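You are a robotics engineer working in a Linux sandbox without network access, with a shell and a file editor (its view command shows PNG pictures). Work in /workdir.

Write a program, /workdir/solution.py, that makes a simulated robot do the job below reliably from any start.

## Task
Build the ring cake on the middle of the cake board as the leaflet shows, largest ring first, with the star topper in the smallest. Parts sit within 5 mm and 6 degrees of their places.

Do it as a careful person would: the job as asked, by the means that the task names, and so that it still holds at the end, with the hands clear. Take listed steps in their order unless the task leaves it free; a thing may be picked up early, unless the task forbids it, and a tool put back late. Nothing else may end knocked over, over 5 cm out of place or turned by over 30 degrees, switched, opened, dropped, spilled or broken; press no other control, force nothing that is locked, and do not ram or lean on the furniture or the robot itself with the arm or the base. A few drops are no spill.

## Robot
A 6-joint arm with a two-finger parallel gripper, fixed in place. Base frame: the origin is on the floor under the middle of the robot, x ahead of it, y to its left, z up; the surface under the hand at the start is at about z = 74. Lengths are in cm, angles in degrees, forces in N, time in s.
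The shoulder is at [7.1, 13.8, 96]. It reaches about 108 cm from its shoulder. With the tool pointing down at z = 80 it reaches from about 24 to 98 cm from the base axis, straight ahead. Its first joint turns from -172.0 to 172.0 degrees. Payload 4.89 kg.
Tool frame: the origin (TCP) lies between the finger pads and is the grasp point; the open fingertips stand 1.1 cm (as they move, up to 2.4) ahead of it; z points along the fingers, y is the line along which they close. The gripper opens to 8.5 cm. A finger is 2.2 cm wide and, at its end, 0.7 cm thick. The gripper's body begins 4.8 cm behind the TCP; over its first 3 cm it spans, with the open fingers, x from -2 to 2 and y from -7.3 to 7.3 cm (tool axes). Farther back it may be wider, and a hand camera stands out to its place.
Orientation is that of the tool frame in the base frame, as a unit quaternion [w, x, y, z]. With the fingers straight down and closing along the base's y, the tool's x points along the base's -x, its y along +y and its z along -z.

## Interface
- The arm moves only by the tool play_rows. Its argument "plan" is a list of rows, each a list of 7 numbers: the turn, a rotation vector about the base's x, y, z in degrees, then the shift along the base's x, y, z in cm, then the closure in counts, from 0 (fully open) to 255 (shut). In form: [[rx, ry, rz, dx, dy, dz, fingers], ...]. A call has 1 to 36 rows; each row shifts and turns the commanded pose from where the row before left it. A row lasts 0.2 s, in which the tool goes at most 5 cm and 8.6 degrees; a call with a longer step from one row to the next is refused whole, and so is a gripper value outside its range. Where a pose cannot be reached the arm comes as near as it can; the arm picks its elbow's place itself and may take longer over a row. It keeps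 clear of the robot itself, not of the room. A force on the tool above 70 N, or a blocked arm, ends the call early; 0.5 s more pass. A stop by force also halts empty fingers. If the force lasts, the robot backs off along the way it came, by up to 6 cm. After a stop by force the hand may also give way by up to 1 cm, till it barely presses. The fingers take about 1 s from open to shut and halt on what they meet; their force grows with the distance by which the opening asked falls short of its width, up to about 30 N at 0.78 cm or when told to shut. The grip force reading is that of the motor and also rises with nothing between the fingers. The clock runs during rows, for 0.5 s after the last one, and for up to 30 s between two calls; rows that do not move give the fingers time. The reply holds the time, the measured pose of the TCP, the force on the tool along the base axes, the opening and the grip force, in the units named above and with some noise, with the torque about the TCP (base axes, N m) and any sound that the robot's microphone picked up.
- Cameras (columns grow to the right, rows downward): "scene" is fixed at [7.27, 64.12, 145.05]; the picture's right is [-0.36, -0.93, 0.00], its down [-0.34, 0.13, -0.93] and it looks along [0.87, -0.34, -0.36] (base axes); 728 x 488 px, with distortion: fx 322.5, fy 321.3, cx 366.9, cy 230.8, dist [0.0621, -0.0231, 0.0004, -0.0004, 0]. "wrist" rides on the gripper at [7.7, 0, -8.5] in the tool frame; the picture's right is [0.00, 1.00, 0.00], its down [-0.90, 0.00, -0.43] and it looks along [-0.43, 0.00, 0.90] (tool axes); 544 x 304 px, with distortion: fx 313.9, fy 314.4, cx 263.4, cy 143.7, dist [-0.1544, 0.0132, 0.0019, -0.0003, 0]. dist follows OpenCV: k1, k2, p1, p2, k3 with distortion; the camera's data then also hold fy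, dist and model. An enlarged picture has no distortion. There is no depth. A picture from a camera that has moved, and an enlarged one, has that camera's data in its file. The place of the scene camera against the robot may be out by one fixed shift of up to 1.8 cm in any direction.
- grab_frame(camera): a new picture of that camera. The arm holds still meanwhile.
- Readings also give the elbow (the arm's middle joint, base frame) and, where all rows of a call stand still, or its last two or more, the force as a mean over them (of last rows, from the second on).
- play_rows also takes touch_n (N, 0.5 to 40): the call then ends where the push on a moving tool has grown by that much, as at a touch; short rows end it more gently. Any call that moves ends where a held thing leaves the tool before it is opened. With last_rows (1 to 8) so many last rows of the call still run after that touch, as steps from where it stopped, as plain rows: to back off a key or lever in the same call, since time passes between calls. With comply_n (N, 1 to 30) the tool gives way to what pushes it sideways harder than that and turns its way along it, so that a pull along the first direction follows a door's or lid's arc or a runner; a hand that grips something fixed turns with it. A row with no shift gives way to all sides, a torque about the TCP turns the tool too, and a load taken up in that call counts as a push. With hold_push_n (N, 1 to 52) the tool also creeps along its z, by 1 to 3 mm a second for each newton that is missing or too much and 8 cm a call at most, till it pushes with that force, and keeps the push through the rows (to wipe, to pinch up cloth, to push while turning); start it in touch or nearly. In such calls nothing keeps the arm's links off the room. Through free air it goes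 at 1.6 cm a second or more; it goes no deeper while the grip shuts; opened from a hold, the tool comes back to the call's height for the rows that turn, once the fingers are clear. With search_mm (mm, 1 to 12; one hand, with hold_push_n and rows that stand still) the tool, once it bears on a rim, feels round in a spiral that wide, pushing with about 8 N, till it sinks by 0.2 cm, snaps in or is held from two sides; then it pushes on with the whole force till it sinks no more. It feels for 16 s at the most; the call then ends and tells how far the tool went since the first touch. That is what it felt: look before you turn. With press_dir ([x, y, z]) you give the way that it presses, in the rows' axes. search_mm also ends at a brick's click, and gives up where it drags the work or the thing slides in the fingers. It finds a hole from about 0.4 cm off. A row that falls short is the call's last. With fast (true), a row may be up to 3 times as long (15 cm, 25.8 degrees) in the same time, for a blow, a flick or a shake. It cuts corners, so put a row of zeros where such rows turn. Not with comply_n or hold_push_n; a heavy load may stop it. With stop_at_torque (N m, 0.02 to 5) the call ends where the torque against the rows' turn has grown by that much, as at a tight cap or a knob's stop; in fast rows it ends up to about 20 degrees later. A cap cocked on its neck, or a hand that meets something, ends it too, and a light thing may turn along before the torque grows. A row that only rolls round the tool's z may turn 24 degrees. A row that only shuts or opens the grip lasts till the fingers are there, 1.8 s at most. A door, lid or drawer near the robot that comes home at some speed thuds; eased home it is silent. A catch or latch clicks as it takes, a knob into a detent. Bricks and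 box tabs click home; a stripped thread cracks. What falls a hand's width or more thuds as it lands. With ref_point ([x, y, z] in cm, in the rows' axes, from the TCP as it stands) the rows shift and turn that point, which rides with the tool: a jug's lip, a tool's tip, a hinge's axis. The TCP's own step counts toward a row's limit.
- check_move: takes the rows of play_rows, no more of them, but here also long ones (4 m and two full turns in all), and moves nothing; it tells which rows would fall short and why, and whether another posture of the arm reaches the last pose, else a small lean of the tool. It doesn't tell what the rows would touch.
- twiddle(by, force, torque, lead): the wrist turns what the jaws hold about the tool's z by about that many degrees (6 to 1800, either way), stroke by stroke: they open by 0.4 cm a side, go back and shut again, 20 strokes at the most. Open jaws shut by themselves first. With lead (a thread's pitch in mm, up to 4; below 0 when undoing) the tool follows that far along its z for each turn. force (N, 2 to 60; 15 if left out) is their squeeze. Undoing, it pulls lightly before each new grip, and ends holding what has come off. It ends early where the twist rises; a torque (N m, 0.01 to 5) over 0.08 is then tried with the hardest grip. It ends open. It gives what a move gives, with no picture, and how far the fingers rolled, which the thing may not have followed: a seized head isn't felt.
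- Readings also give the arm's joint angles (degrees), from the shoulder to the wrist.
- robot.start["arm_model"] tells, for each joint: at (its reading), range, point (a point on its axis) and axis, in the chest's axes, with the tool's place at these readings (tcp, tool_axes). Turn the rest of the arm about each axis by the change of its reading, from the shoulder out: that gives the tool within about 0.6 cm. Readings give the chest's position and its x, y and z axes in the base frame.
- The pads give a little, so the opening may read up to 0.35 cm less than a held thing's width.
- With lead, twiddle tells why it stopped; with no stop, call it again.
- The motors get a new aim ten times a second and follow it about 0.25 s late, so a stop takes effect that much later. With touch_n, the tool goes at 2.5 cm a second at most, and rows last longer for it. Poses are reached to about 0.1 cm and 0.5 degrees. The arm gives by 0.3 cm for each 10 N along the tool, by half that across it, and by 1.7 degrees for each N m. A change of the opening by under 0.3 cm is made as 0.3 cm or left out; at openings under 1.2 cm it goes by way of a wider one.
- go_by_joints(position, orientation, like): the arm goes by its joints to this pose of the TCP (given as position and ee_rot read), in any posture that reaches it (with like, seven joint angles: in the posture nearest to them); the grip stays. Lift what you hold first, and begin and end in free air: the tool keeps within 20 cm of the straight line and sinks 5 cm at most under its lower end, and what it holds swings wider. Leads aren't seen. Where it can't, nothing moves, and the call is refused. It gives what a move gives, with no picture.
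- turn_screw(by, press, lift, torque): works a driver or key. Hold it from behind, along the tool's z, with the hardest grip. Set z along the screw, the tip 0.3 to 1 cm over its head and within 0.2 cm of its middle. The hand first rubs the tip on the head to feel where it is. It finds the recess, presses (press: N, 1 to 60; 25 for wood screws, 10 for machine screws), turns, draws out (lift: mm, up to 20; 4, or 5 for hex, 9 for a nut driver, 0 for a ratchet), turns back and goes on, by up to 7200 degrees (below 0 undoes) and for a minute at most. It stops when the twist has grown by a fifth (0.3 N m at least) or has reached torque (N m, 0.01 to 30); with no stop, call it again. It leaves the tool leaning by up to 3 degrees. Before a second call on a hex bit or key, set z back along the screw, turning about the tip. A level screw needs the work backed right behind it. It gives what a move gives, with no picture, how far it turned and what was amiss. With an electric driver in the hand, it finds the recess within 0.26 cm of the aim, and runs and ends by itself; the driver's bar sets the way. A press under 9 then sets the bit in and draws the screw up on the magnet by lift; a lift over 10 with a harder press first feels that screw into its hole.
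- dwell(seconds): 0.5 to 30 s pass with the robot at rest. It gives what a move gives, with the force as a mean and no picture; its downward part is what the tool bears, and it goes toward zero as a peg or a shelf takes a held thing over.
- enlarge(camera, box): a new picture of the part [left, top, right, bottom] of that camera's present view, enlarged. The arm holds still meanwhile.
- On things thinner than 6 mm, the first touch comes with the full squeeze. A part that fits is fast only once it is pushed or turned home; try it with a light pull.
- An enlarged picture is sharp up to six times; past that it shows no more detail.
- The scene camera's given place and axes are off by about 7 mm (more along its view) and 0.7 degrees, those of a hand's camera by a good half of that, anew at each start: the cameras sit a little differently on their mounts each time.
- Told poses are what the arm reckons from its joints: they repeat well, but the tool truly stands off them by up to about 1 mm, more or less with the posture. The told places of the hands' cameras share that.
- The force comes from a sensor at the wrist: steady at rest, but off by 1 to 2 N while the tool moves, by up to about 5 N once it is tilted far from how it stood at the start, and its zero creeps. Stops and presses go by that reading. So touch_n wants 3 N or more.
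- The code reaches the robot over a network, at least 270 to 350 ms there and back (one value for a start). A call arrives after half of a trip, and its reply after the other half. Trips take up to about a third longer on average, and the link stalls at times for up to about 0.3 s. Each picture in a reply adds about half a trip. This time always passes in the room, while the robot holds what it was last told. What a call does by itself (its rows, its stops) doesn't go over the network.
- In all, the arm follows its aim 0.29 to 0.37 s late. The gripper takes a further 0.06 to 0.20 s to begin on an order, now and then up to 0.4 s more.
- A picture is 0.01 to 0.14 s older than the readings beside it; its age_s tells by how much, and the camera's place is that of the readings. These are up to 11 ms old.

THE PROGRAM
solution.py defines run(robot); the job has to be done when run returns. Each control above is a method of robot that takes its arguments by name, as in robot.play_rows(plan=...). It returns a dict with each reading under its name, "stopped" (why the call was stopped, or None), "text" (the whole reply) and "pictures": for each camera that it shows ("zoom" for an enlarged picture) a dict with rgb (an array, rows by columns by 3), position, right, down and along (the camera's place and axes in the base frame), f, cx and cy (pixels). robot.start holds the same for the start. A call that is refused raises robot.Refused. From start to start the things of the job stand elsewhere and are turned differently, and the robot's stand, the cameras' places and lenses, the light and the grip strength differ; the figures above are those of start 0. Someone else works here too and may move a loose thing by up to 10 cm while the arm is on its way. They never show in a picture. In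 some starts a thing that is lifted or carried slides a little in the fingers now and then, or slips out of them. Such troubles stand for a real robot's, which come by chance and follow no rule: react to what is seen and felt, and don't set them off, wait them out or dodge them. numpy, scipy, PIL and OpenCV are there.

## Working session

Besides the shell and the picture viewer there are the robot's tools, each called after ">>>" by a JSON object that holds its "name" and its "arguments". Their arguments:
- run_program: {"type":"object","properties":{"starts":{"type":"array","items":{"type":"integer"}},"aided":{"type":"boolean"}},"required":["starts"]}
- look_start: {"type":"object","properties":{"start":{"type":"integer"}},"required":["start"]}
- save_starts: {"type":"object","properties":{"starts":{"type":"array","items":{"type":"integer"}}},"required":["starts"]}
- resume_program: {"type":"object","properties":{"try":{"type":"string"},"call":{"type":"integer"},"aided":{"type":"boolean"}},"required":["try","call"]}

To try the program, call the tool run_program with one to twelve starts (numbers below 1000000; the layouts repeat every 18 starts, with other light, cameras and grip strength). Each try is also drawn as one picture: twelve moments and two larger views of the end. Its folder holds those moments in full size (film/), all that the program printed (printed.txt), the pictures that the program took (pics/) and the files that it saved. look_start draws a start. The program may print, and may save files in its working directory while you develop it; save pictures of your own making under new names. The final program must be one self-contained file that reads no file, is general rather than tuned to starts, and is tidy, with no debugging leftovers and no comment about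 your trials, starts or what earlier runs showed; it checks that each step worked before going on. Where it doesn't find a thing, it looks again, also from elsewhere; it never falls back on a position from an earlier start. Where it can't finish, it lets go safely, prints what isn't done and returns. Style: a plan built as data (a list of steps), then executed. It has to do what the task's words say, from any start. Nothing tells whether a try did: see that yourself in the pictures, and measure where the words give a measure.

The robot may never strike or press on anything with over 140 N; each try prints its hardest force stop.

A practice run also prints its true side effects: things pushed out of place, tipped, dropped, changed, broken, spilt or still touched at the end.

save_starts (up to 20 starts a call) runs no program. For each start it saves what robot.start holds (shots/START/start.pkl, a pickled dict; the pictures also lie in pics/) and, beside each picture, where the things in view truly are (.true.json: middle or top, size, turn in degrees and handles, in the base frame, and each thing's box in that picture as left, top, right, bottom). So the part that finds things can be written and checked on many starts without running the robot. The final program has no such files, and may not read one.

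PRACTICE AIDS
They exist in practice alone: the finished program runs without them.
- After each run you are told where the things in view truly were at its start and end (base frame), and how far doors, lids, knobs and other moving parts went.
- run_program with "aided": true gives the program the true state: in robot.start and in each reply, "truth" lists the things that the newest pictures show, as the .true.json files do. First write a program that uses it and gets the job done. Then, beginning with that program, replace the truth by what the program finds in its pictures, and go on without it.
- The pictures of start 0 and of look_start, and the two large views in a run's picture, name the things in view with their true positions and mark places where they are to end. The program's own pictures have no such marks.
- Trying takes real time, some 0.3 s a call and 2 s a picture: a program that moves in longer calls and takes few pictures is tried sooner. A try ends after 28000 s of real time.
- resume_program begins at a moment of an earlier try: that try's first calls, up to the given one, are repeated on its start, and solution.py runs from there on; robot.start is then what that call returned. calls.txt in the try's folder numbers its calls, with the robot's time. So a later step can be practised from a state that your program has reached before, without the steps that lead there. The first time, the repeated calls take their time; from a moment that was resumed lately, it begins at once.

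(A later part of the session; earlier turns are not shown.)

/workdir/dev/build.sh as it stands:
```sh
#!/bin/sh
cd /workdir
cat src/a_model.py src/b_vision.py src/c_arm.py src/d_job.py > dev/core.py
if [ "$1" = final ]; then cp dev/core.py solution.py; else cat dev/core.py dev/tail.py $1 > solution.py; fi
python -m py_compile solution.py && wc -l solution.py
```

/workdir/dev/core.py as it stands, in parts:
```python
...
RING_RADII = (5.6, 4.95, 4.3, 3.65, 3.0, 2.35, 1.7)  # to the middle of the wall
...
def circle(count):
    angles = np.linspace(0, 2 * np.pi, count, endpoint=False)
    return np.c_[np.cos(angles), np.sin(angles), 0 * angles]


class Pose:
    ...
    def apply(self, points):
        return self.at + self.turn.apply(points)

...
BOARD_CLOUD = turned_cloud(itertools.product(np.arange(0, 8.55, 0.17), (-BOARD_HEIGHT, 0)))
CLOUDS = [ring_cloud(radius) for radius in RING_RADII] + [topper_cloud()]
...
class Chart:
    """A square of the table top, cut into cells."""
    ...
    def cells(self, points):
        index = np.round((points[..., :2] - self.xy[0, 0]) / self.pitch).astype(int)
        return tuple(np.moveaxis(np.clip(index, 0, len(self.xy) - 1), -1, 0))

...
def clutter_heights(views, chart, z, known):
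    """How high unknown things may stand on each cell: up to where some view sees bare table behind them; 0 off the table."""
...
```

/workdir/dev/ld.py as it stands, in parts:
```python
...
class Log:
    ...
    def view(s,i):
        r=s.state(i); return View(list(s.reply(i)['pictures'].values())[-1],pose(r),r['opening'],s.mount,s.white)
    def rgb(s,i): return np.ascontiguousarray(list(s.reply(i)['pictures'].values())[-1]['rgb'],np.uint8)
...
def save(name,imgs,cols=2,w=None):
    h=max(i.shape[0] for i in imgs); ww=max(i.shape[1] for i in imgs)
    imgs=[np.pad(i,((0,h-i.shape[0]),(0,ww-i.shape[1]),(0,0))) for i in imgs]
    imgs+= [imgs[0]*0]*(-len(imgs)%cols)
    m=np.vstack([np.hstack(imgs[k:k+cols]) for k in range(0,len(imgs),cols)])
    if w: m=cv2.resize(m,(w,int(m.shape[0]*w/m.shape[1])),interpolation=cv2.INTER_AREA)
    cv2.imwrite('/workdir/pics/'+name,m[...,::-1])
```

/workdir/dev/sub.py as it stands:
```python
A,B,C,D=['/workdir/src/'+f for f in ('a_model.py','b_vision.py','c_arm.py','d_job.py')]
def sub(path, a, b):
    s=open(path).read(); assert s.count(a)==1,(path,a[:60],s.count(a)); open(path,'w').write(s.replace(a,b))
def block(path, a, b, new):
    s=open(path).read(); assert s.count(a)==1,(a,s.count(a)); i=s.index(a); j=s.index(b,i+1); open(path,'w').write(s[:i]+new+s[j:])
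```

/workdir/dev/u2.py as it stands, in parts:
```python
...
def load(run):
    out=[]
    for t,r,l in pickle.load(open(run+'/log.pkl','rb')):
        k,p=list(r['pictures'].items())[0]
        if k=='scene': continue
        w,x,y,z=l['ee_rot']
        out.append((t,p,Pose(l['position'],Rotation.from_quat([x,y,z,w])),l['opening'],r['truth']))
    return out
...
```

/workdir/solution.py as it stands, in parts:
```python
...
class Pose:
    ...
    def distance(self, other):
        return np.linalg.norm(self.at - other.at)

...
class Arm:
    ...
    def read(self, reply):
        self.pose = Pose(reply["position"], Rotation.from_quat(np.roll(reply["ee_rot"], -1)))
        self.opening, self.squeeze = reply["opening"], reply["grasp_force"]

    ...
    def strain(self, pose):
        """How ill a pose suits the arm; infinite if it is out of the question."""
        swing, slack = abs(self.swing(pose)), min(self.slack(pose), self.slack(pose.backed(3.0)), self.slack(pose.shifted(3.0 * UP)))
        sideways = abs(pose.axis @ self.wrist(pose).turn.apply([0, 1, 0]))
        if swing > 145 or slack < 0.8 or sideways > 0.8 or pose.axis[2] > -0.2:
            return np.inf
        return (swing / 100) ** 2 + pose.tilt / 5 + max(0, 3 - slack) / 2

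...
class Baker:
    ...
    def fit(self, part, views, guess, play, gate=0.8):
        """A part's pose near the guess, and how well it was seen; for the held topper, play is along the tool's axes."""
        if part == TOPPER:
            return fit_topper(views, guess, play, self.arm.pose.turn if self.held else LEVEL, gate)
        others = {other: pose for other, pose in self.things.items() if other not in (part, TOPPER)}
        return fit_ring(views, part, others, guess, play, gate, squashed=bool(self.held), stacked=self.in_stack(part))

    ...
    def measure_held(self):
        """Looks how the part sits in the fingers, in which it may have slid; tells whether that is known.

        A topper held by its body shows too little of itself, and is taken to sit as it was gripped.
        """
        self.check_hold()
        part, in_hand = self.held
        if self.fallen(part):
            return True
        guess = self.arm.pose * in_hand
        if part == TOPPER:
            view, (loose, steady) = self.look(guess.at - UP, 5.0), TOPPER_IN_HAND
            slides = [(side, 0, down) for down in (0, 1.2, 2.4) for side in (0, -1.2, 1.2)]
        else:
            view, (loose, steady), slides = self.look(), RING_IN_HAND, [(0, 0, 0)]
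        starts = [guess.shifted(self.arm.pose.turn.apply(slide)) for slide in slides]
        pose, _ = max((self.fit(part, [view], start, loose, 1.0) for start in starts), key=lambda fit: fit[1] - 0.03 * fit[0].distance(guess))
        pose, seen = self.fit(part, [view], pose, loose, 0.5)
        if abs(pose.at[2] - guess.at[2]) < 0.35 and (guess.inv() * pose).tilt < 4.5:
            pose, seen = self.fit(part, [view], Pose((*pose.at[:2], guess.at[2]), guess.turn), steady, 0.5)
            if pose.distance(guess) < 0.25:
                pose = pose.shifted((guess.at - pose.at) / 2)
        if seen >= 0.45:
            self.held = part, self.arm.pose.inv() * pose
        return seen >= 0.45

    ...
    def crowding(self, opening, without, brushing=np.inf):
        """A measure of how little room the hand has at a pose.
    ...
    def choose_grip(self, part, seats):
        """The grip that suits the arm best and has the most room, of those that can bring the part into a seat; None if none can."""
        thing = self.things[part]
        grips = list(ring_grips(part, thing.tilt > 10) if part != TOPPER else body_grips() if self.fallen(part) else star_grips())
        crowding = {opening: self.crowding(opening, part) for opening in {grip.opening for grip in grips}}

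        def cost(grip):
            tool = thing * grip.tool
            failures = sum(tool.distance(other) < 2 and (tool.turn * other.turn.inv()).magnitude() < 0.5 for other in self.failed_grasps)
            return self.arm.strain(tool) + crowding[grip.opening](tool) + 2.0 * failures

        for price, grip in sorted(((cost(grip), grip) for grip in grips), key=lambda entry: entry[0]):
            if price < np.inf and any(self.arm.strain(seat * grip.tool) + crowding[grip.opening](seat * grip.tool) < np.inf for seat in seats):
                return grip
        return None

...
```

```bash
cd /workdir; sed -n '150,216p' runs/035_start100/log.txt | cut -c1-260 | grep -v " fit \[" ; echo ======; sed -n '195,250p' runs/035_start102/log.txt | cut -c1-240 | grep -v " fit \[[0-5]"; echo =====; sed -n '146,172p' runs/035_start105/log.txt | cut -c1-240
```

```text
217   418     inspect_cake [] -> None 0:0.04 1:0.11 2:0.09 3:0.12 doubt []
217   418 > build [4]
217   418   choose_grip [4] -> Grip(tool=P([-2.83 -0.76  2.15] y-75 t0.0), width=2.1, opening=3.2, force=4) 
217   418   > put_on_cake [4]
217   418     > take [4, 2.5]
230   444       pinch [2.1, 4] -> None (1.6900000000000004, 1.92, 6.2)
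231   446     > bring_near [4]
231   446       choose_seat [] -> P([ 48.6  -66.43  81.87] y0 t0.0) 
233   448       measure_held [] -> True ((4, P([0.01 2.91 2.07] y-75 t0.4)), P([ 35.49 -60.31  77.19] y0 t0.4), 6.7)
233   448     choose_seat [] -> P([ 48.6  -66.43  81.87] y0 t0.0) 
235   453     locate_board [] -> True [ 48.57 -66.4   75.12]
237   458     lower [P([ 48.6  -66.43  81.87] y0 t0.0), 1.3] -> True (P([ 48.6  -66.48  81.98] y0 t0.0), 6.6)
237   458     > release [P([ 48.6  -66.43  81.87] y0 t0.0)]
240   463     > inspect_cake []
247   473       locate_board [] -> True [ 48.6  -66.43  75.12]
247   473       measure [4, 1.0] -> (P([ 48.64 -66.51  81.88] y0 t0.2), 0.267765459100978) 
247   473     inspect_cake [] -> None 0:0.05 1:0.11 2:0.10 3:0.13 4:0.09 doubt []
247   473 > build [5]
247   473   choose_grip [5] -> None 
247   473   > set_aside [5]
247   473     choose_grip [5] -> None 
247   473     MISHAP in set_aside: there is no room or reach for the hand
247   473 > let_go []
250   480 > survey []
262   500   locate_board [25] -> True [ 48.57 -66.41  75.12]
262   500   measure [6] -> (P([ 34.55 -50.87  74.68] y0 t0.1), 0.4088294601261634) 
262   500   measure [5] -> (P([ 51.71 -36.02  74.69] y0 t0.2), 0.49963171397764544) 
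262   500   > search [7, 15]
272   517     measure [7, 1.0] -> (P([ 15.37 -89.03  77.92] y50 t0.0), 0.809091854877819) 
272   517   > inspect_cake []
279   533     locate_board [] -> True [ 48.59 -66.42  75.12]
279   533   inspect_cake [] -> None 0:0.04 1:0.11 2:0.09 3:0.12 4:0.10 doubt []
279   533 survey [] -> None [ 48.59 -66.42  75.12] -45.3 {0: P([ 48.56 -66.44  75.88] y0 t0.0), 1: P([ 48.54 -66.52  77.36] y0 t0.0), 2: P([ 48.52 -66.38  78.88] y0 t0.0), 3: P([ 48.47 -66.43  80.39] y0 t0.0), 4: P([ 48.64 -66.51  81.88] y0 t0.0), 6: P([ 34.55
279   533 > build [5]
279   533   choose_grip [5] -> Grip(tool=P([-1.52 -1.52  2.14] y-45 t0.0), width=2.3, opening=3.15, force=3) 
279   533   > put_on_cake [5]
======
255   497   > put_on_cake [6]
255   497     > take [6, 2.5]
258   504       fit [6, P([ 62.14 -11.53  74.72] y-0 t0.0)] -> (P([ 62.12 -11.52  74.71] y-0 t0.1), 0.8949353963694046) 
261   510       fit [6, P([ 62.12 -11.52  74.71] y-0 t0.1)] -> (P([ 62.12 -11.53  74.71] y-0 t0.2), 0.8473506181264763) 
267   522       pinch [5.35, 1] -> None (5.25, 5.28, 1.2)
268   524     > bring_near [6]
268   524       choose_seat [] -> P([ 82.41 -16.91  84.9 ] y0 t0.0) 
270   526       fit [6, P([ 69.68 -13.52  77.2 ] y-0 t0.5), 1.0] -> (P([ 69.52 -13.42  77.45] y-0 t1.7), 0.7673252813108895) 
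270   526       fit [6, P([ 69.52 -13.42  77.45] y-0 t1.7), 0.5] -> (P([ 69.44 -13.39  77.59] y-0 t2.6), 0.7685314488398655) 
270   526       measure_held [] -> True ((6, P([0.27 0.06 1.39] y-15 t2.8)), P([ 69.44 -13.39  77.59] y-0 t2.6), 0.8)
270   526     choose_seat [] -> P([ 82.41 -16.91  84.9 ] y0 t0.0) 
272   531     locate_board [] -> True [ 82.37 -16.93  75.15]
274   536     lower [P([ 82.41 -16.91  84.9 ] y0 t0.0), 1.3] -> True (P([ 82.43 -16.89  85.37] y-0 t0.1), 1.1)
274   536     > release [P([ 82.41 -16.91  84.9 ] y0 t0.0)]
277   541     > inspect_cake []
284   552       locate_board [] -> True [ 82.41 -16.92  75.15]
284   552       fit [6, P([ 82.41 -16.91  84.9 ] y0 t0.0), 1.0] -> (P([ 82.41 -16.91  84.9 ] y0 t0.0), 0.0) 
284   552       fit [6, P([ 82.41 -16.91  84.9 ] y0 t0.0), 1.0] -> (P([ 82.41 -16.91  84.9 ] y0 t0.0), 0.0) 
284   552       measure [6, 1.0] -> (P([ 82.41 -16.91  84.9 ] y0 t0.0), 0.0) 
284   552       MISHAP in inspect_cake: a part has left the stack
284   552 > let_go []
287   559 > survey []
299   579   locate_board [25] -> True [ 82.34 -16.94  75.15]
299   579   fit [6, P([ 56.09 -11.19  74.7 ] y0 t0.0), 0.8] -> (P([ 56.16 -11.12  74.71] y-0 t0.0), 0.38728813480728874) 
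299   579   fit [6, P([ 56.09 -11.19  74.7 ] y0 t0.0), 0.8] -> (P([ 56.17 -11.14  75.  ] y-0 t10.8), 0.43556851762507387) 
299   579   measure [6] -> (P([ 56.16 -11.12  74.71] y-0 t0.0), 0.38728813480728874) 
299   579   > search [7, 15]
309   596     fit [7, P([ 66.79 -48.74  77.95] y170 t0.0), 1.0] -> (P([ 66.14 -48.42  77.95] y137 t0.0), 0.6345725700997833) 
309   596     fit [7, P([ 66.79 -48.74  76.35] y170 t25.0), 1.0] -> (P([ 66.14 -48.46  78.04] y139 t2.4), 0.6082226674900951) 
309   596     fit [7, P([ 66.79 -48.74  77.95] y150 t0.0), 1.0] -> (P([ 66.14 -48.42  77.95] y137 t0.0), 0.6309704261270369) 
309   596     fit [7, P([ 66.79 -48.74  76.35] y150 t25.0), 1.0] -> (P([ 66.1  -48.43  78.04] y138 t1.6), 0.6081686220897545) 
309   596     fit [7, P([ 66.79 -48.34  77.95] y-170 t0.0), 1.0] -> (P([ 66.14 -48.42  77.95] y137 t0.0), 0.6333741316928522) 
309   596     fit [7, P([ 66.79 -48.34  76.35] y-170 t25.0), 1.0] -> (P([ 66.14 -48.46  78.04] y139 t2.4), 0.6052099385894467) 
309   596     fit [7, P([ 65.99 -49.94  77.95] y80 t0.0), 1.0] -> (P([ 66.12 -48.46  77.96] y85 t0.0), 0.318973644752214) 
309   596     fit [7, P([ 65.99 -49.94  75.15] y80 t80.0), 1.0] -> (P([ 66.32 -50.78  75.19] y102 t79.6), 0.4980491537002725) 
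309   596     fit [7, P([ 67.99 -47.54  77.95] y-160 t0.0), 1.0] -> (P([ 66.15 -48.45  77.95] y142 t0.0), 0.5596151935770034) 
309   596     fit [7, P([ 67.99 -47.54  75.15] y-160 t80.0), 1.0] -> (P([ 68.09 -46.98  75.09] y-43 t78.3), 0.4087876854736109) 
309   596     fit [7, P([ 67.99 -47.54  77.95] y-180 t0.0), 1.0] -> (P([ 66.15 -48.42  77.95] y137 t0.0), 0.627981823457044) 
309   596     fit [7, P([ 67.99 -47.54  75.15] y-180 t80.0), 1.0] -> (P([ 68.14 -47.23  74.95] y-176 t70.7), 0.29166666666666663) 
309   596     fit [7, P([ 67.19 -46.74  77.95] y-120 t0.0), 1.0] -> (P([ 66.13 -48.41  77.97] y-88 t0.0), 0.32103822064055043) 
309   596     fit [7, P([ 67.19 -46.74  75.15] y-120 t80.0), 1.0] -> (P([ 67.47 -47.41  75.74] y-99 t63.3), 0.3019850469037484) 
309   596     fit [7, P([ 65.99 -50.74  77.95] y-180 t0.0), 1.0] -> (P([ 65.98 -49.53  77.97] y160 t0.1), 0.0871933806203925) 
309   596     fit [7, P([ 65.99 -50.74  74.75] y-180 t80.0), 1.0] -> (P([ 66.63 -50.48  74.71] y174 t63.9), 0.2938697059869123) 
309   596     fit [7, P([ 66.39 -50.34  77.95] y-160 t0.0), 1.0] -> (P([ 66.21 -49.55  77.95] y-153 t0.1), 0.06562862260377643) 
309   596     fit [7, P([ 66.39 -50.34  74.75] y-160 t80.0), 1.0] -> (P([ 66.66 -50.62  74.87] y-151 t70.6), 0.1692508000965825) 
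309   596     fit [7, P([ 82.34 -16.94  88.45] y90 t0.0), 1.0] -> (P([ 82.34 -16.94  88.45] y90 t0.0), 0.0) 
309   596     fit [7, P([ 82.34 -16.94  88.45] y90 t0.0), 1.0] -> (P([ 82.34 -16.94  88.45] y90 t0.0), 0.0) 
309   596     measure [7, 1.0] -> (P([ 66.14 -48.42  77.95] y137 t0.0), 0.6345725700997833) 
309   596   > inspect_cake []
316   613     locate_board [] -> True [ 82.4  -16.92  75.15]
316   613   inspect_cake [] -> None 0:0.07 1:0.06 2:0.05 3:0.13 4:0.13 5:0.13 doubt []
316   613 survey [] -> None [ 82.4  -16.92  75.15] -0.5 {0: P([ 82.41 -16.85  75.91] y0 t0.0), 1: P([ 82.46 -16.92  77.41] y0 t0.0), 2: P([ 82.43 -16.89  78.9 ] y0 t0.0), 3: P([ 82.53 -16.93  80.42] y0 t0.0), 4: P([ 82.53 -16.9   81.92] y0 
316   613 > build [6]
316   613   choose_grip [6] -> Grip(tool=P([0.   0.   1.82] y-15 t0.0), width=5.35, opening=6.8, force=1) 
316   613   > put_on_cake [6]
316   613     > take [6, 2.5]
=====
202   371     inspect_cake [] -> None 0:0.03 1:0.09 2:0.14 3:0.14 doubt []
202   371 > build [4]
202   371   choose_grip [4] -> Grip(tool=P([0.76 2.83 2.15] y-15 t0.0), width=2.1, opening=3.2, force=4) 
202   371   > put_on_cake [4]
202   371     > take [4, 2.5]
205   379       fit [4, P([ 67.73 -17.82  74.68] y0 t0.1)] -> (P([ 67.75 -17.82  74.67] y-0 t0.1), 1.0225721713034663) 
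208   384       fit [4, P([ 67.75 -17.82  74.67] y-0 t0.1)] -> (P([ 67.74 -17.8   74.67] y-0 t0.1), 0.997413813314425) 
219   402       pinch [2.1, 4] -> None (1.5900000000000003, 1.85, 8.6)
220   404     > bring_near [4]
220   404       choose_seat [] -> P([ 85.18 -11.56  81.86] y0 t0.0) 
222   406       fit [4, P([ 71.66 -16.41  77.12] y-0 t0.1), 1.0] -> (P([ 71.65 -16.33  77.18] y-0 t1.7), 0.8473592911989609) 
222   406       fit [4, P([ 71.65 -16.33  77.18] y-0 t1.7), 0.5] -> (P([ 71.64 -16.32  77.2 ] y-0 t1.8), 0.8422792311008278) 
222   406       fit [4, P([ 71.64 -16.32  77.12] y-0 t0.1), 0.5] -> (P([ 71.67 -16.35  77.12] y-0 t0.3), 0.8419623979149292) 
222   406       measure_held [] -> True ((4, P([ 0.04 -2.9   2.16] y-15 t0.4)), P([ 71.67 -16.38  77.12] y-0 t0.3), 8.2)
222   406     choose_seat [] -> P([ 85.18 -11.56  81.86] y0 t0.0) 
224   410     locate_board [] -> True [ 85.08 -11.54  75.11]
226   416     lower [P([ 85.18 -11.56  81.86] y0 t0.0), 1.3] -> True (P([ 85.2  -11.5   81.87] y-0 t0.4), 8.5)
226   416     > release [P([ 85.18 -11.56  81.86] y0 t0.0)]
230   421     > inspect_cake []
237   431       locate_board [] -> True [ 85.15 -11.54  75.11]
237   431       fit [4, P([ 85.18 -11.56  81.86] y0 t0.0), 1.0] -> (P([ 85.24 -11.47  81.88] y0 t0.2), 0.2593155295046837) 
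237   431       fit [4, P([ 85.18 -11.56  81.86] y0 t0.0), 1.0] -> (P([ 85.19 -11.46  81.9 ] y-0 t1.0), 0.2634445456341654) 
237   431       measure [4, 1.0] -> (P([ 85.24 -11.47  81.88] y0 t0.2), 0.2593155295046837) 
237   431     inspect_cake [] -> None 0:0.02 1:0.06 2:0.12 3:0.53 4:0.12 doubt []
237   431   > set_aside [4]
237   431     choose_grip [4] -> Grip(tool=P([-0.76 -2.83  2.15] y-15 t0.0), width=2.1, opening=3.2, force=4) 
237   431     > take [4, 2.5]
```

View /workdir/runs/035_start100/film.png

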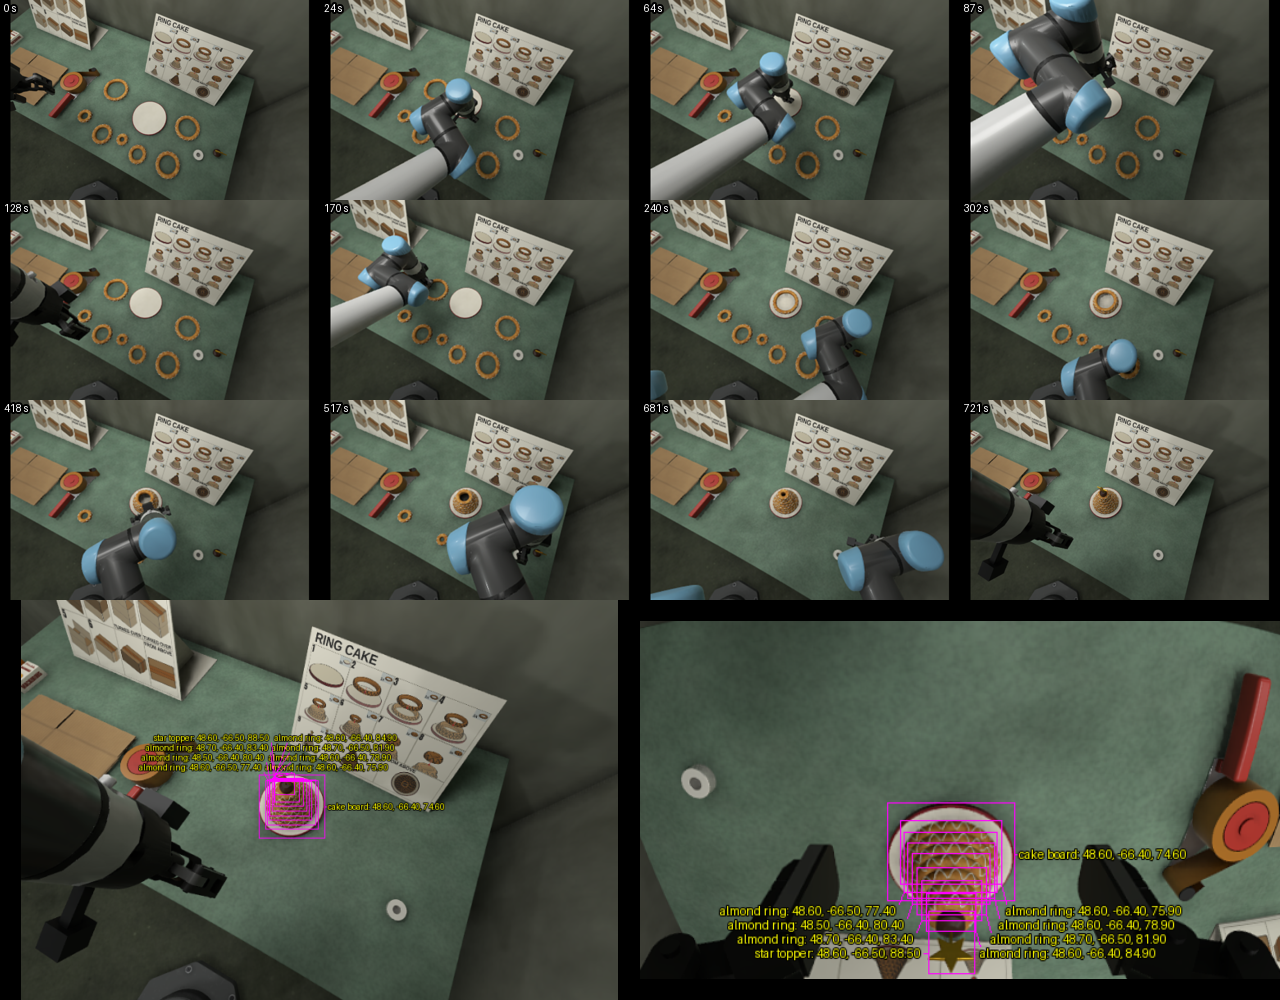

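```bash
cd /workdir; cat dev/ld.py; cat > /tmp/a.py <<'EOF'
import pickle, numpy as np, cv2
start, calls = pickle.load(open('/workdir/runs/035_start102/calls.pkl','rb'))
ims=[]
for i,(n,k,r) in enumerate(calls,1):
    if 258<=i<=288:
        print(i,n,len(k.get('plan',[])), k['plan'][-1][6] if 'plan' in k else '', r.get('clock'), r.get('position'), r.get('opening'), r.get('grasp_force'), r.get('ft_force'), r.get('stopped'), r.get('heard'), list(r.get('pictures',{})))
        for c,p in (r.get('pictures') or {}).items():
            im=cv2.resize(np.ascontiguousarray(p['rgb'][...,::-1]),(544,304)); cv2.putText(im,'%d %s'%(i,c),(5,20),0,0.6,(0,255,255),2); ims.append(im)
print(len(ims))
while len(ims)%3: ims.append(np.zeros_like(ims[0]))
cv2.imwrite('/workdir/dev/m102.png',np.vstack([np.hstack(ims[i:i+3]) for i in range(0,len(ims),3)]))
EOF
python /tmp/a.py
```

```text
import sys, pickle; sys.path.insert(0,'/workdir/dev')
from core import *
np.set_printoptions(precision=2,suppress=True,linewidth=200,legacy='1.25')
Pose.__repr__ = lambda p: 'P(%s y%.0f t%.1f)' % (p.at, wrap(p.yaw), p.tilt)
DS=[13.2,11.9,10.6,9.3,8.0,6.7,5.4]
def pose(r): return Pose(r['position'],Rotation.from_quat(np.roll(r['ee_rot'],-1)))
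def truth(r): return {(int(np.argmin([abs(d-max(t['size'])) for d in DS])) if t['name']=='almond ring' else 7 if t['name']=='star topper' else t['name']):t for t in r.get('truth') or []}
class Log:
    def __init__(s,run):
        s.start,s.calls=pickle.load(open(f'/workdir/runs/{run}/calls.pkl','rb'))
        s.frames=[i+1 for i,(n,k,r) in enumerate(s.calls) if n=='grab_frame' and 'wrist' in r['pictures']]
        s.zooms=[i+1 for i,(n,k,r) in enumerate(s.calls) if n=='enlarge']
        s.mount,s.white=np.zeros(6),(1,1,.91)
        v=s.view(s.frames[0]); m=spot_board([v],Chart(v.tool.at,30),75.2)
        a=v.pixels(m+10*circle(90)); a=a[sample(v.clear,a,0)>0]
        s.white=np.median([sample(p,a) for p in np.moveaxis(v.colour,2,0)],axis=1)*WHITE_OVER_TABLE
        s.lines=open(f'/workdir/runs/{run}/log.txt').read().split('\n')
        import re
        l=[l for l in s.lines if 'calibrate [] -> None' in l][-1]
        b,m=re.findall(r'\[([^\]]+)\]',l.split('None')[1]); s.board=np.array(b.split(),float); s.mount=np.array(m.split(),float)
    def view(s,i):
        r=s.state(i); return View(list(s.reply(i)['pictures'].values())[-1],pose(r),r['opening'],s.mount,s.white)
    def rgb(s,i): return np.ascontiguousarray(list(s.reply(i)['pictures'].values())[-1]['rgb'],np.uint8)
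    def reply(s,i): return s.calls[i-1][2]
    def state(s,i): return next((c[2] for c in s.calls[:i][::-1] if 'position' in c[2]),s.start)
    def truth(s,i):
        t=truth(s.start)
        for c in s.calls[:i]: t.update(truth(c[2]))
        return t
    def inspections(s): return [int(l.split()[0]) for l in s.lines if 'inspect_cake [] -> None' in l]
def save(name,imgs,cols=2,w=None):
    h=max(i.shape[0] for i in imgs); ww=max(i.shape[1] for i in imgs)
    imgs=[np.pad(i,((0,h-i.shape[0]),(0,ww-i.shape[1]),(0,0))) for i in imgs]
    imgs+= [imgs[0]*0]*(-len(imgs)%cols)
    m=np.vstack([np.hstack(imgs[k:k+cols]) for k in range(0,len(imgs),cols)])
    if w: m=cv2.resize(m,(w,int(m.shape[0]*w/m.shape[1])),interpolation=cv2.INTER_AREA)
    cv2.imwrite('/workdir/pics/'+name,m[...,::-1])
258 grab_frame 0  None None None None None None None ['wrist']
259 play_rows 1 51.717467760844066 506.2 [62.14, -11.53, 79.54] 6.84 0.1 [0.2, 0.1, 0.6] None None []
260 play_rows 16 51.717467760844066 510.4 [62.13, -11.53, 76.48] 6.84 0.0 [0.2, 0.2, 0.5] None None []
261 grab_frame 0  None None None None None None None ['wrist']
262 play_rows 1 84.30246189917936 512.6 [62.13, -11.53, 76.49] 5.72 0.0 [0.3, 0.1, 0.4] None None []
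263 play_rows 1 95.06447831184056 514.4 [62.13, -11.53, 76.49] 5.32 0.0 [0.4, 0.3, 0.5] None None []
264 play_rows 1 85.79718640093785 516.2 [62.13, -11.53, 76.49] 5.64 0.0 [0.3, -0.1, 0.5] None None []
265 play_rows 1 96.55920281359904 518.0 [62.13, -11.53, 76.49] 5.32 0.1 [0.2, 0.1, 0.4] None None []
266 play_rows 1 87.29191090269633 519.8 [62.13, -11.53, 76.49] 5.64 0.0 [0.3, 0.2, 0.4] None None []
267 play_rows 1 98.05392731535756 521.6 [62.13, -11.53, 76.49] 5.28 1.2 [0.3, 0.3, 0.6] None None []
268 play_rows 5 98.05392731535756 523.6 [62.1, -11.51, 78.98] 5.28 1.2 [0.3, 0.1, -0.3] None None []
269 play_rows 6 98.05392731535756 525.9 [69.68, -13.51, 78.98] 5.28 0.8 [-0.1, 0.3, -0.1] None None []
270 grab_frame 0  None None None None None None None ['wrist']
271 play_rows 15 98.05392731535756 530.6 [82.58, -17.06, 87.65] 5.28 1.1 [0.1, 0.3, 0.0] None None []
272 grab_frame 0  None None None None None None None ['wrist']
273 play_rows 1 98.05392731535756 532.4 [82.59, -17.03, 87.99] 5.28 1.2 [0.4, -0.1, 0.0] None None []
274 play_rows 13 98.05392731535756 536.0 [82.61, -16.99, 86.77] 5.28 1.1 [0.1, 0.7, 1.5] None None []
275 play_rows 1 88.18874560375144 537.8 [82.59, -17.0, 86.69] 5.64 0.1 [-0.1, 0.4, 0.2] None None []
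276 play_rows 1 62.47948417350526 539.4 [82.59, -17.0, 86.7] 6.44 0.0 [0.0, 0.4, 0.3] None None []
277 play_rows 4 62.47948417350526 541.2 [82.51, -17.01, 89.68] 6.44 0.0 [0.5, 0.4, 0.1] None None []
278 play_rows 1 0.0 542.8 [82.51, -17.01, 89.68] 8.52 0.0 [0.5, 0.2, -0.1] None None []
279 play_rows 11 0.0 546.0 [74.38, -9.04, 91.25] 8.52 0.0 [-0.4, 0.6, 0.7] None None []
280 grab_frame 0  None None None None None None None ['wrist']
281 enlarge 0  None None None None None None None ['zoom']
282 play_rows 17 0.0 551.5 [74.51, -24.91, 90.96] 8.52 0.1 [0.6, -0.9, 0.6] None None []
283 grab_frame 0  None None None None None None None ['wrist']
284 enlarge 0  None None None None None None None ['zoom']
285 play_rows 3 0.0 554.6 [73.87, -25.57, 92.65] 8.52 0.1 [0.6, -0.6, 0.1] None None []
286 play_rows 10 0.0 557.6 [73.88, -25.59, 105.98] 8.52 0.1 [0.0, -0.2, 0.1] None None []
287 play_rows 1 0.0 558.8 [73.88, -25.58, 105.96] 8.52 0.0 [0.0, 0.1, -0.2] None None []
288 play_rows 15 0.0 562.8 [56.97, 15.87, 108.12] 8.52 0.0 [0.3, 0.1, 0.3] None None []
8
```

View /workdir/dev/m102.png

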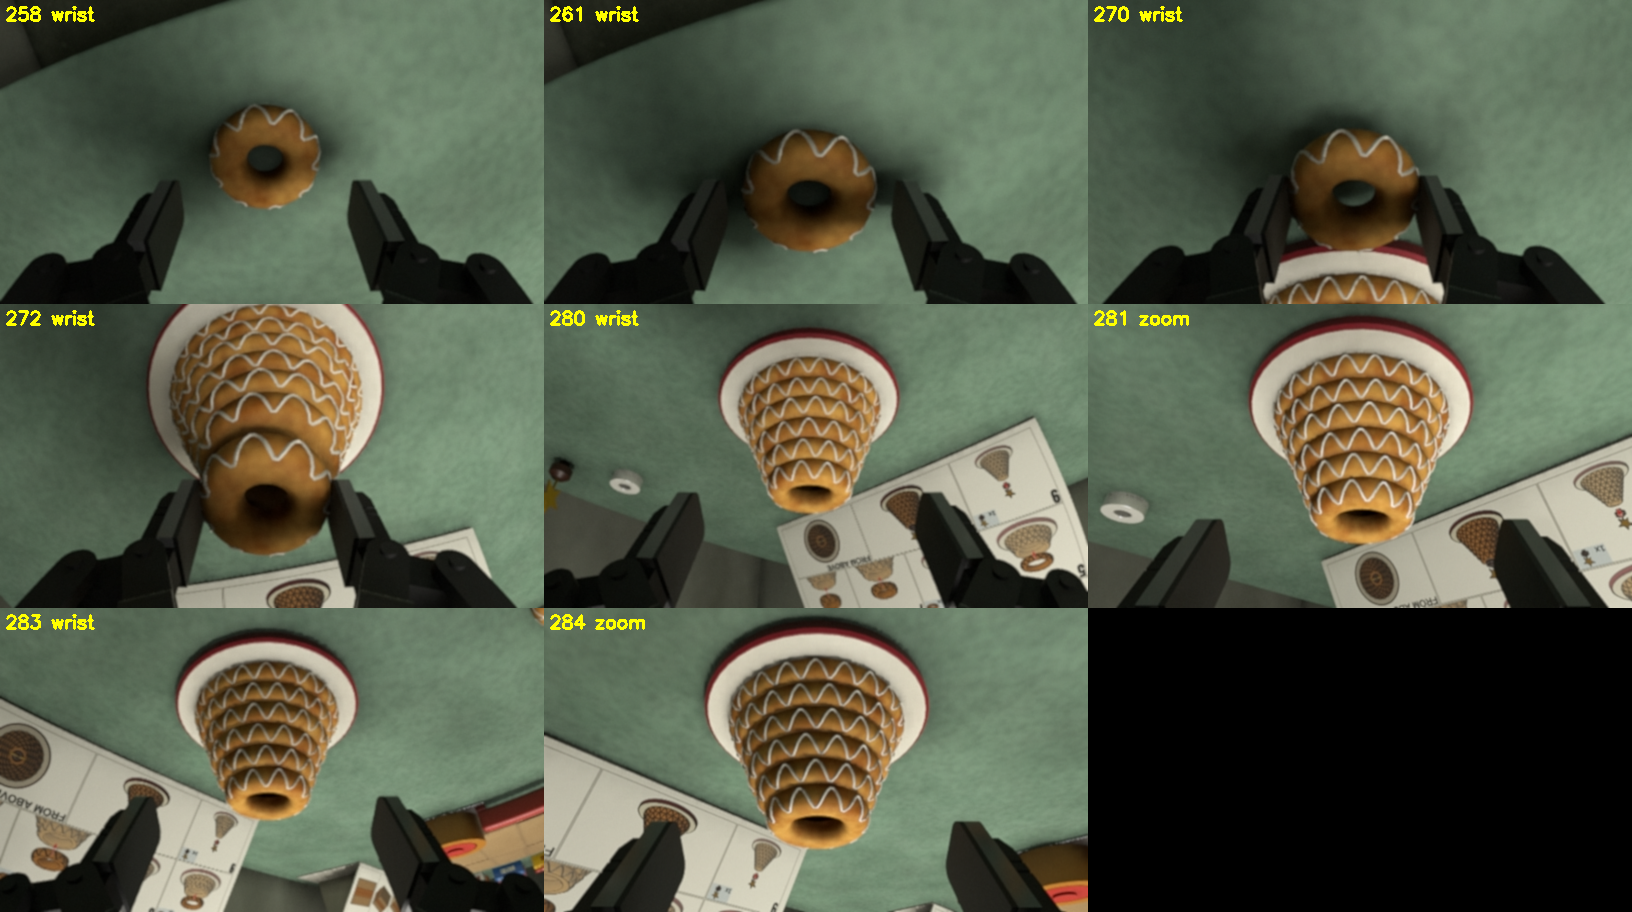

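```bash
cd /workdir; cp solution.py dev/solution_035.py; python - <<'EOF'
import pickle
start, calls = pickle.load(open('/workdir/runs/035_start102/calls.pkl','rb'))
seq=[(n,k) for n,k,r in calls[274:280] if n=='play_rows']
src='''SEQ=%r
def show(robot,tag):
    r=robot.grab_frame(camera="scene")
    r2=robot.grab_frame(camera="wrist")
    for rr in (r,r2):
        print(tag,[(t["centre"],t.get("tilt")) for t in rr.get("truth") or [] if t["name"]=="almond ring" and max(t["size"])<6])
def run(robot):
    show(robot,"start")
    for i,(n,k) in enumerate(SEQ):
        r=getattr(robot,n)(**k)
        print(275+i,r["clock"],r["position"],r["opening"],r["text"][-150:].replace("\\n"," "))
        show(robot,275+i)
''' % seq
open('/workdir/solution.py','w').write(src)
EOF
sed -n 270,282p runs/035_start102/calls.txt | cut -c1-160
```

```text
270 526.2 s grab_frame
271 530.6 s play_rows
272 531.0 s grab_frame
273 532.4 s play_rows
274 536.0 s play_rows
275 537.8 s play_rows
276 539.4 s play_rows
277 541.2 s play_rows
278 542.8 s play_rows
279 546.0 s play_rows
280 546.3 s grab_frame
281 546.9 s enlarge
282 551.5 s play_rows
```

>>> {"name": "resume_program", "arguments": {"try": "035_start102", "call": 274, "aided": true}}

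```text
start 102: the program ran to its end; ended at 552 s after 17 calls; force stops 0; side effects: none; picture: runs/036_start102/film.png
truly, at the start (base frame, cm): cake board middle [82.3, -16.9, 74.6], turned -90.0 degrees; almond ring middle [86.9, 5.3, 74.7], turned 1.0 degrees; almond ring middle [85.9, -39.6, 74.7], turned 24.0 degrees; almond ring middle [64.9, -35.0, 74.7], turned 71.0 degrees; almond ring middle [66.6, -2.5, 74.7], turned 0.0 degrees; almond ring middle [63.0, -21.0, 74.7], turned 124.0 degrees; almond ring middle [70.8, 11.8, 74.7], turned 153.0 degrees; almond ring middle [62.0, -11.5, 74.7], turned -174.0 degrees; star topper middle [66.0, -48.4, 78.0], turned 133.0 degrees
truly, at the end (base frame, cm): cake board middle [82.3, -16.9, 74.6], turned -90.0 degrees; almond ring middle [82.3, -16.9, 75.9], turned 1.0 degrees; almond ring middle [82.4, -16.9, 77.4], turned 23.0 degrees; almond ring middle [82.3, -16.9, 78.9], turned 72.0 degrees; almond ring middle [82.4, -16.9, 80.4], turned -2.0 degrees; almond ring middle [82.4, -16.9, 81.9], turned 122.0 degrees; almond ring middle [82.3, -16.8, 83.4], turned 122.0 degrees; almond ring middle [56.1, -11.1, 74.7], turned 32.0 degrees; star topper middle [66.0, -48.4, 78.0], turned 133.0 degrees; red tape gun middle [75.4, 25.0, 76.9], turned 0.0 degrees; leaflet middle [109.7, -21.3, 87.3], turned -90.0 degrees; topper rest middle [74.5, -45.2, 74.8], turned 0.0 degrees
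start [([69.9, -14.8, 75.3], 8)]
start [([56.1, -11.1, 74.7], 0)]
275 538.9 [82.62, -16.99, 86.72] 5.64 low a turn about the tool's z of: [180.0, -160.0] chest position: [-0.0, -0.02, 96.01] chest axes: [[1.0, 0.0, 0.0], [0.0, 1.0, 0.0], [0.0, 0.0, 1.0]]
275 [([56.1, -11.1, 74.7], 0)]
275 [([56.1, -11.1, 74.7], 0)]
276 541.3 [82.62, -16.99, 86.72] 6.44 low a turn about the tool's z of: [180.0, -160.0] chest position: [-0.0, -0.02, 96.01] chest axes: [[1.0, 0.0, 0.0], [0.0, 1.0, 0.0], [0.0, 0.0, 1.0]]
276 [([56.1, -11.1, 74.7], 0)]
276 [([56.1, -11.1, 74.7], 0)]
277 544.2 [82.52, -16.99, 89.66] 6.44 low a turn about the tool's z of: [180.0, -160.0] chest position: [-0.0, -0.02, 96.01] chest axes: [[1.0, 0.0, 0.0], [0.0, 1.0, 0.0], [0.0, 0.0, 1.0]]
277 [([56.1, -11.1, 74.7], 0)]
277 [([56.1, -11.1, 74.7], 0)]
278 546.9 [82.52, -16.99, 89.65] 8.52 low a turn about the tool's z of: [180.0, -160.0] chest position: [-0.0, -0.02, 96.01] chest axes: [[1.0, 0.0, 0.0], [0.0, 1.0, 0.0], [0.0, 0.0, 1.0]]
278 [([56.1, -11.1, 74.7], 0)]
278 [([56.1, -11.1, 74.7], 0)]
279 551.1 [74.41, -9.03, 91.24] 8.52 urn about the tool's z of: [140.0, -200.0] chest position: [-0.0, -0.02, 96.01] chest axes: [[1.0, 0.0001, 0.0], [-0.0001, 1.0, 0.0], [0.0, 0.0, 1.0]]
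279 [([56.1, -11.1, 74.7], 0)]
279 [([56.1, -11.1, 74.7], 0)]
```

```bash
cd /workdir; cp dev/solution_035.py solution.py; sed -n '1,60p' runs/035_start100/log.txt | grep -v " fit \[" | cut -c1-520
```

```text
  0     0 > find_board []
  2     4   locate_board [] -> True [ 40.21 -65.53  75.2 ]
  2     4 > calibrate []
  4     7   locate_board [] -> True [ 40.56 -65.56  75.2 ]
 22    50   MISHAP in calibrate: the board was not seen to stay in place
 22    50 > let_go []
 25    55 > calibrate []
 27    58   locate_board [] -> True [ 48.67 -66.14  75.13]
 45   102   locate_board [] -> True [ 48.57 -66.42  75.12]
 45   102 calibrate [] -> None [ 48.57 -66.42  75.12] [ 0.04 -0.35 -0.62 -0.11  0.03 -0.33]
 45   102 > survey []
 57   121   locate_board [25] -> True [ 48.57 -66.4   75.12]
 57   121   measure [3] -> (P([ 40.14 -42.61  74.68] y0 t0.1), 0.7939561687068473) 
 57   121   measure [5] -> (P([ 51.69 -36.07  74.69] y0 t0.1), 0.4981475130453203) 
 57   121   measure [4] -> (P([ 26.12 -55.9   74.67] y-0 t0.1), 0.7309301191835931) 
 57   121   measure [2] -> (P([ 17.93 -67.19  74.67] y0 t0.1), 0.6773427093306015) 
 57   121   measure [0] -> (P([ 60.99 -53.44  74.68] y-0 t0.1), 0.674561453894587) 
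 57   121   measure [6] -> (P([ 34.53 -50.94  74.67] y-0 t0.0), 0.4002417257997) 
 57   121   measure [1] -> (P([ 29.57 -81.58  74.66] y0 t0.2), 0.576904773836369) 
 57   121   > search [7, 0]
 67   141     measure [7, 1.0] -> (P([ 15.35 -89.01  77.92] y47 t0.1), 0.8040209600141104) 
 67   141   > inspect_cake []
 67   141   inspect_cake [] -> None  doubt []
 67   141 survey [] -> None [ 48.57 -66.4   75.12] -44.8 {3: P([ 40.14 -42.61  74.68] y0 t0.1), 5: P([ 51.69 -36.07  74.69] y0 t0.1), 4: P([ 26.12 -55.9   74.67] y-0 t0.1), 2: P([ 17.93 -67.19  74.67] y0 t0.1), 0: P([ 60.99 -53.44  74.68] y-0 t0.1), 6: P([ 34.53 -50.94  74.67] y-0 t0.0), 1: P([ 29.57 -81.58  74.66] y0 t0.2), 7: P([ 15.35 -89.01  77.92] y47 t0.1)}
 67   141 > build [0]
 67   141   choose_grip [0] -> Grip(tool=P([3.96 3.96 2.15] y-45 t0.0), width=2.0, opening=3.6, force=8) 
```

```bash
cd /workdir; cat > /tmp/b.py <<'EOF'
import sys; sys.path.insert(0,'/workdir/dev')
from ld import *
L=Log('035_start100')
out=[]
things={3:(40.14,-42.61),5:(51.69,-36.07),4:(26.12,-55.9),2:(17.93,-67.19),0:(60.99,-53.44),6:(34.53,-50.94),1:(29.57,-81.58)}
board=np.array([48.57,-66.4,75.12])
for lo,hi in ((45,57),(250,262)):
    fr=[f for f in L.frames if lo<f<=hi]; views=[L.view(f) for f in fr]
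    chart=Chart(board,56)
    known=[Pose((*xy,74.68)).apply(CLOUDS[p]) for p,xy in things.items()]+[board+BOARD_CLOUD]
    h=clutter_heights(views,chart,board[2]-1.2,known)
    im=cv2.applyColorMap(np.uint8(np.clip((h-73)*12,0,255)),cv2.COLORMAP_TURBO)[...,::-1].copy()
    for p,xy in things.items():
        c=chart.cells(np.array(xy)); cv2.circle(im,(int(c[1]),int(c[0])),int((RING_RADII[p]+.9)/.25),(255,255,255),1)
    out.append(cv2.resize(im[::-1,::-1],None,fx=1.3,fy=1.3))
    if lo==45: pics=[L.rgb(f) for f in fr]
save('cl100.png',out+pics[:2]+pics[5:6],3,1600)
EOF
python /tmp/b.py
```

```text
(no output)
```

View /workdir/pics/cl100.png

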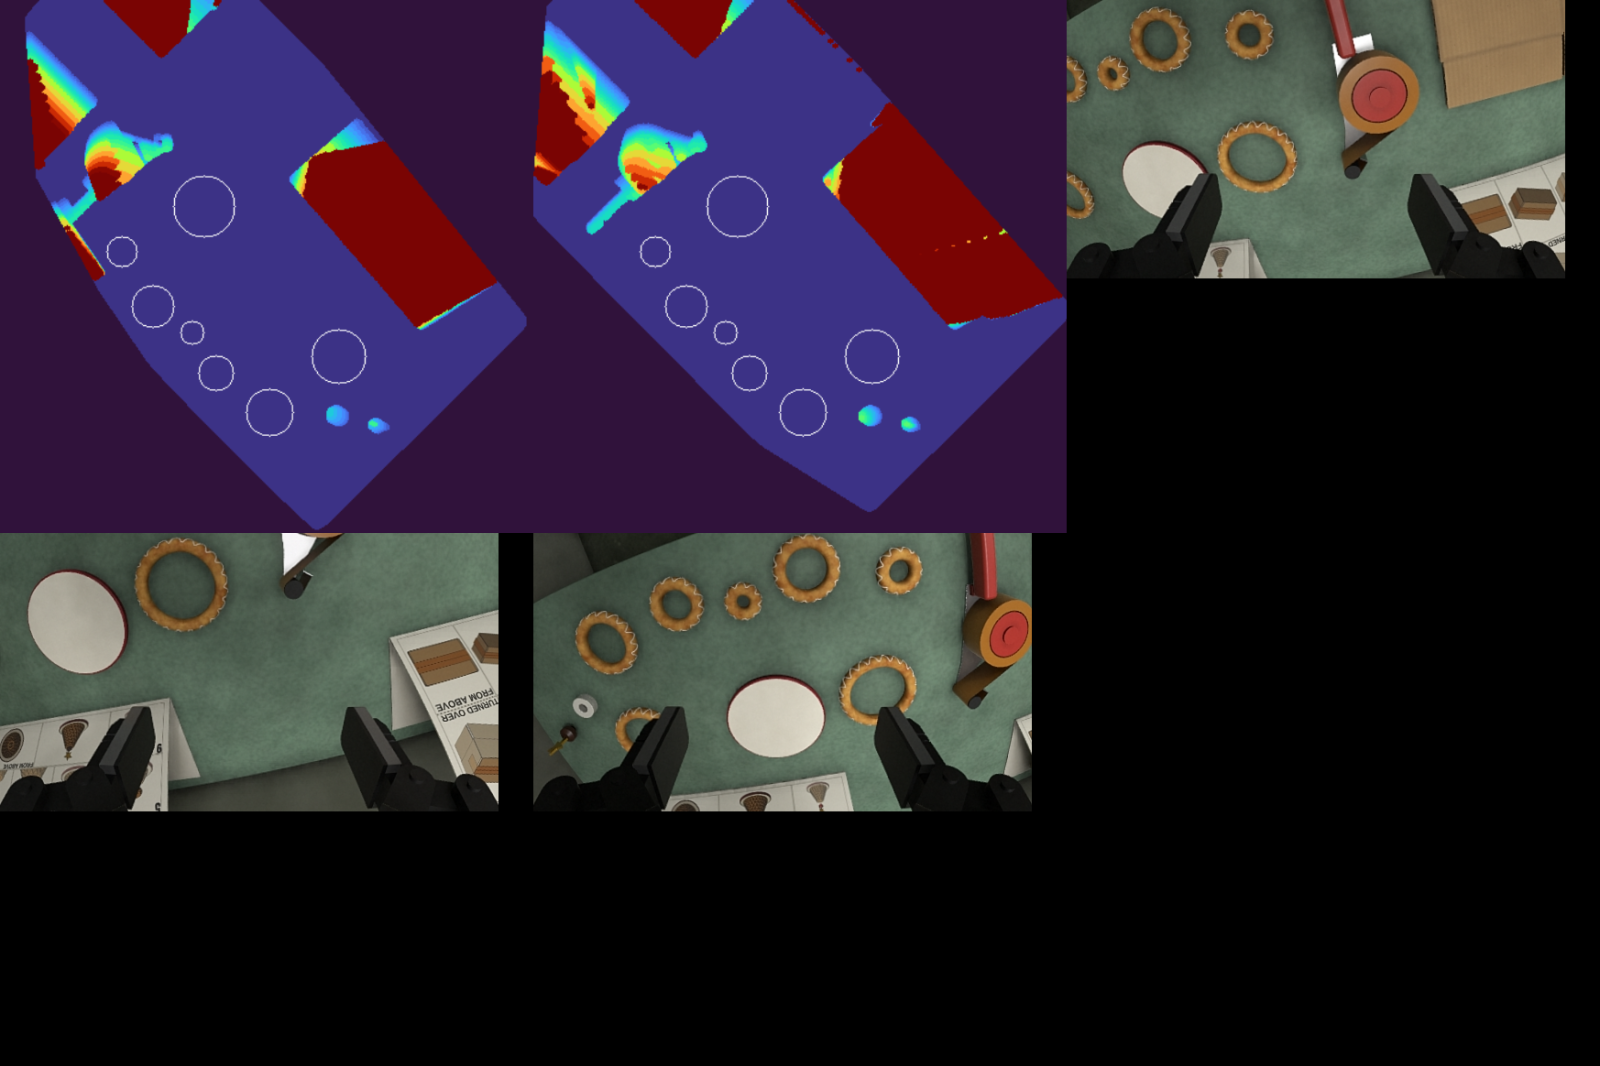

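```bash
cd /workdir; awk 'length>140 {print FILENAME": "FNR": "$0}' src/*.py; cat > /tmp/e.py <<'EOF'
import sys; sys.path.insert(0,'/workdir/dev')
from sub import *
sub(D,'''        for price, grip in sorted(((cost(grip), grip) for grip in grips), key=lambda entry: entry[0]):
            if price < np.inf and any(self.arm.strain(seat * grip.tool) + crowding[grip.opening](seat * grip.tool) < np.inf for seat in seats):
                return grip
''','''        def serves(grip, seat):
            return self.arm.strain(seat * grip.tool) + crowding[grip.opening](seat * grip.tool) < np.inf

        for price, grip in sorted(((cost(grip), grip) for grip in grips), key=lambda entry: entry[0]):
            if price < np.inf and any(serves(grip, seat) for seat in seats):
                return grip
''')
sub(D,'''        pose, _ = max((self.fit(part, [view], start, loose, 1.0) for start in starts), key=lambda fit: fit[1] - 0.03 * fit[0].distance(guess))
''','''        fits = [self.fit(part, [view], start, loose, 1.0) for start in starts]
        pose, _ = max(fits, key=lambda fit: fit[1] - 0.03 * fit[0].distance(guess))
''')
EOF
python /tmp/e.py; dev/build.sh final; awk 'length>140 {print FNR": "$0}' solution.py; grep -nE "open\(|pickle|truth|print\(|sleep|TODO|debug" solution.py; grep -n "#" solution.py | grep -v -- "-----" | cut -c1-170
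python - <<'EOF'
import ast,re
s=open('/workdir/solution.py').read(); t=ast.parse(s)
names=[n.name for n in ast.walk(t) if isinstance(n,(ast.FunctionDef,ast.ClassDef))]+[x.id for n in t.body if isinstance(n,ast.Assign) for x in n.targets if isinstance(x,ast.Name)]
print('unused:',[n for n in names if len(re.findall(r'\b'+n+r'\b',s))<2])
EOF
```

```text
src/c_arm.py: 66:         return [Pose(start.at + part * (goal.at - start.at), about("z", yaws[0] + part * spin) * Rotation.from_rotvec(part * bend) * leans[0])
src/d_job.py: 298:         pose, _ = max((self.fit(part, [view], start, loose, 1.0) for start in starts), key=lambda fit: fit[1] - 0.03 * fit[0].distance(guess))
src/d_job.py: 365:             if price < np.inf and any(self.arm.strain(seat * grip.tool) + crowding[grip.opening](seat * grip.tool) < np.inf for seat in seats):
1435 solution.py
693:         return [Pose(start.at + part * (goal.at - start.at), about("z", yaws[0] + part * spin) * Rotation.from_rotvec(part * bend) * leans[0])
1433:            print(f"Could not {name}: {trouble}. Not done: {'; '.join(entry[0] for entry in PLAN[index:])}.")
1435:    print("The ring cake is built.")
17:WHITE_OVER_TABLE = (2.43, 2.01, 2.19)  # red, green and blue of the board against the green table
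19:BOARD_RADIUS = 8.21  # of the white top, inside the red rim
22:RING_RADII = (5.6, 4.95, 4.3, 3.65, 3.0, 2.35, 1.7)  # to the middle of the wall
26:# For each ring: the radius at which the jaws centre, its most width there, their opening, their squeeze, their most lean.
30:# Parts are numbered from the largest ring up, and their frames lie in their middles.
31:# The topper's z runs from its peg up through its star, and its x lies in the star's plane.
779:TIP_GAP = 0.38  # between the fingertips and what a part rests on
782:# Viewpoints: cm ahead of and left of the board's middle, cm above it, and the hand's turn.
788:# How far a fit may stray from its guess: along x, y and z, and about them.
791:# In the hand, a part may have slid, or else is still at the depth at which it was gripped.
839:        self.things = {}  # poses of the parts that are not in the hand
840:        self.traces = {}  # poses that parts had before they were taken or missed
841:        self.patterns = {}  # the icing of the rings that were seen to sit in their places
842:        self.doubted = set()  # rings in the stack that could not be made out
843:        self.held = None  # the part in the hand, and its pose in the tool's frame
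unused: ['run', '__mul__', 'TOPPER_HEIGHT']
```

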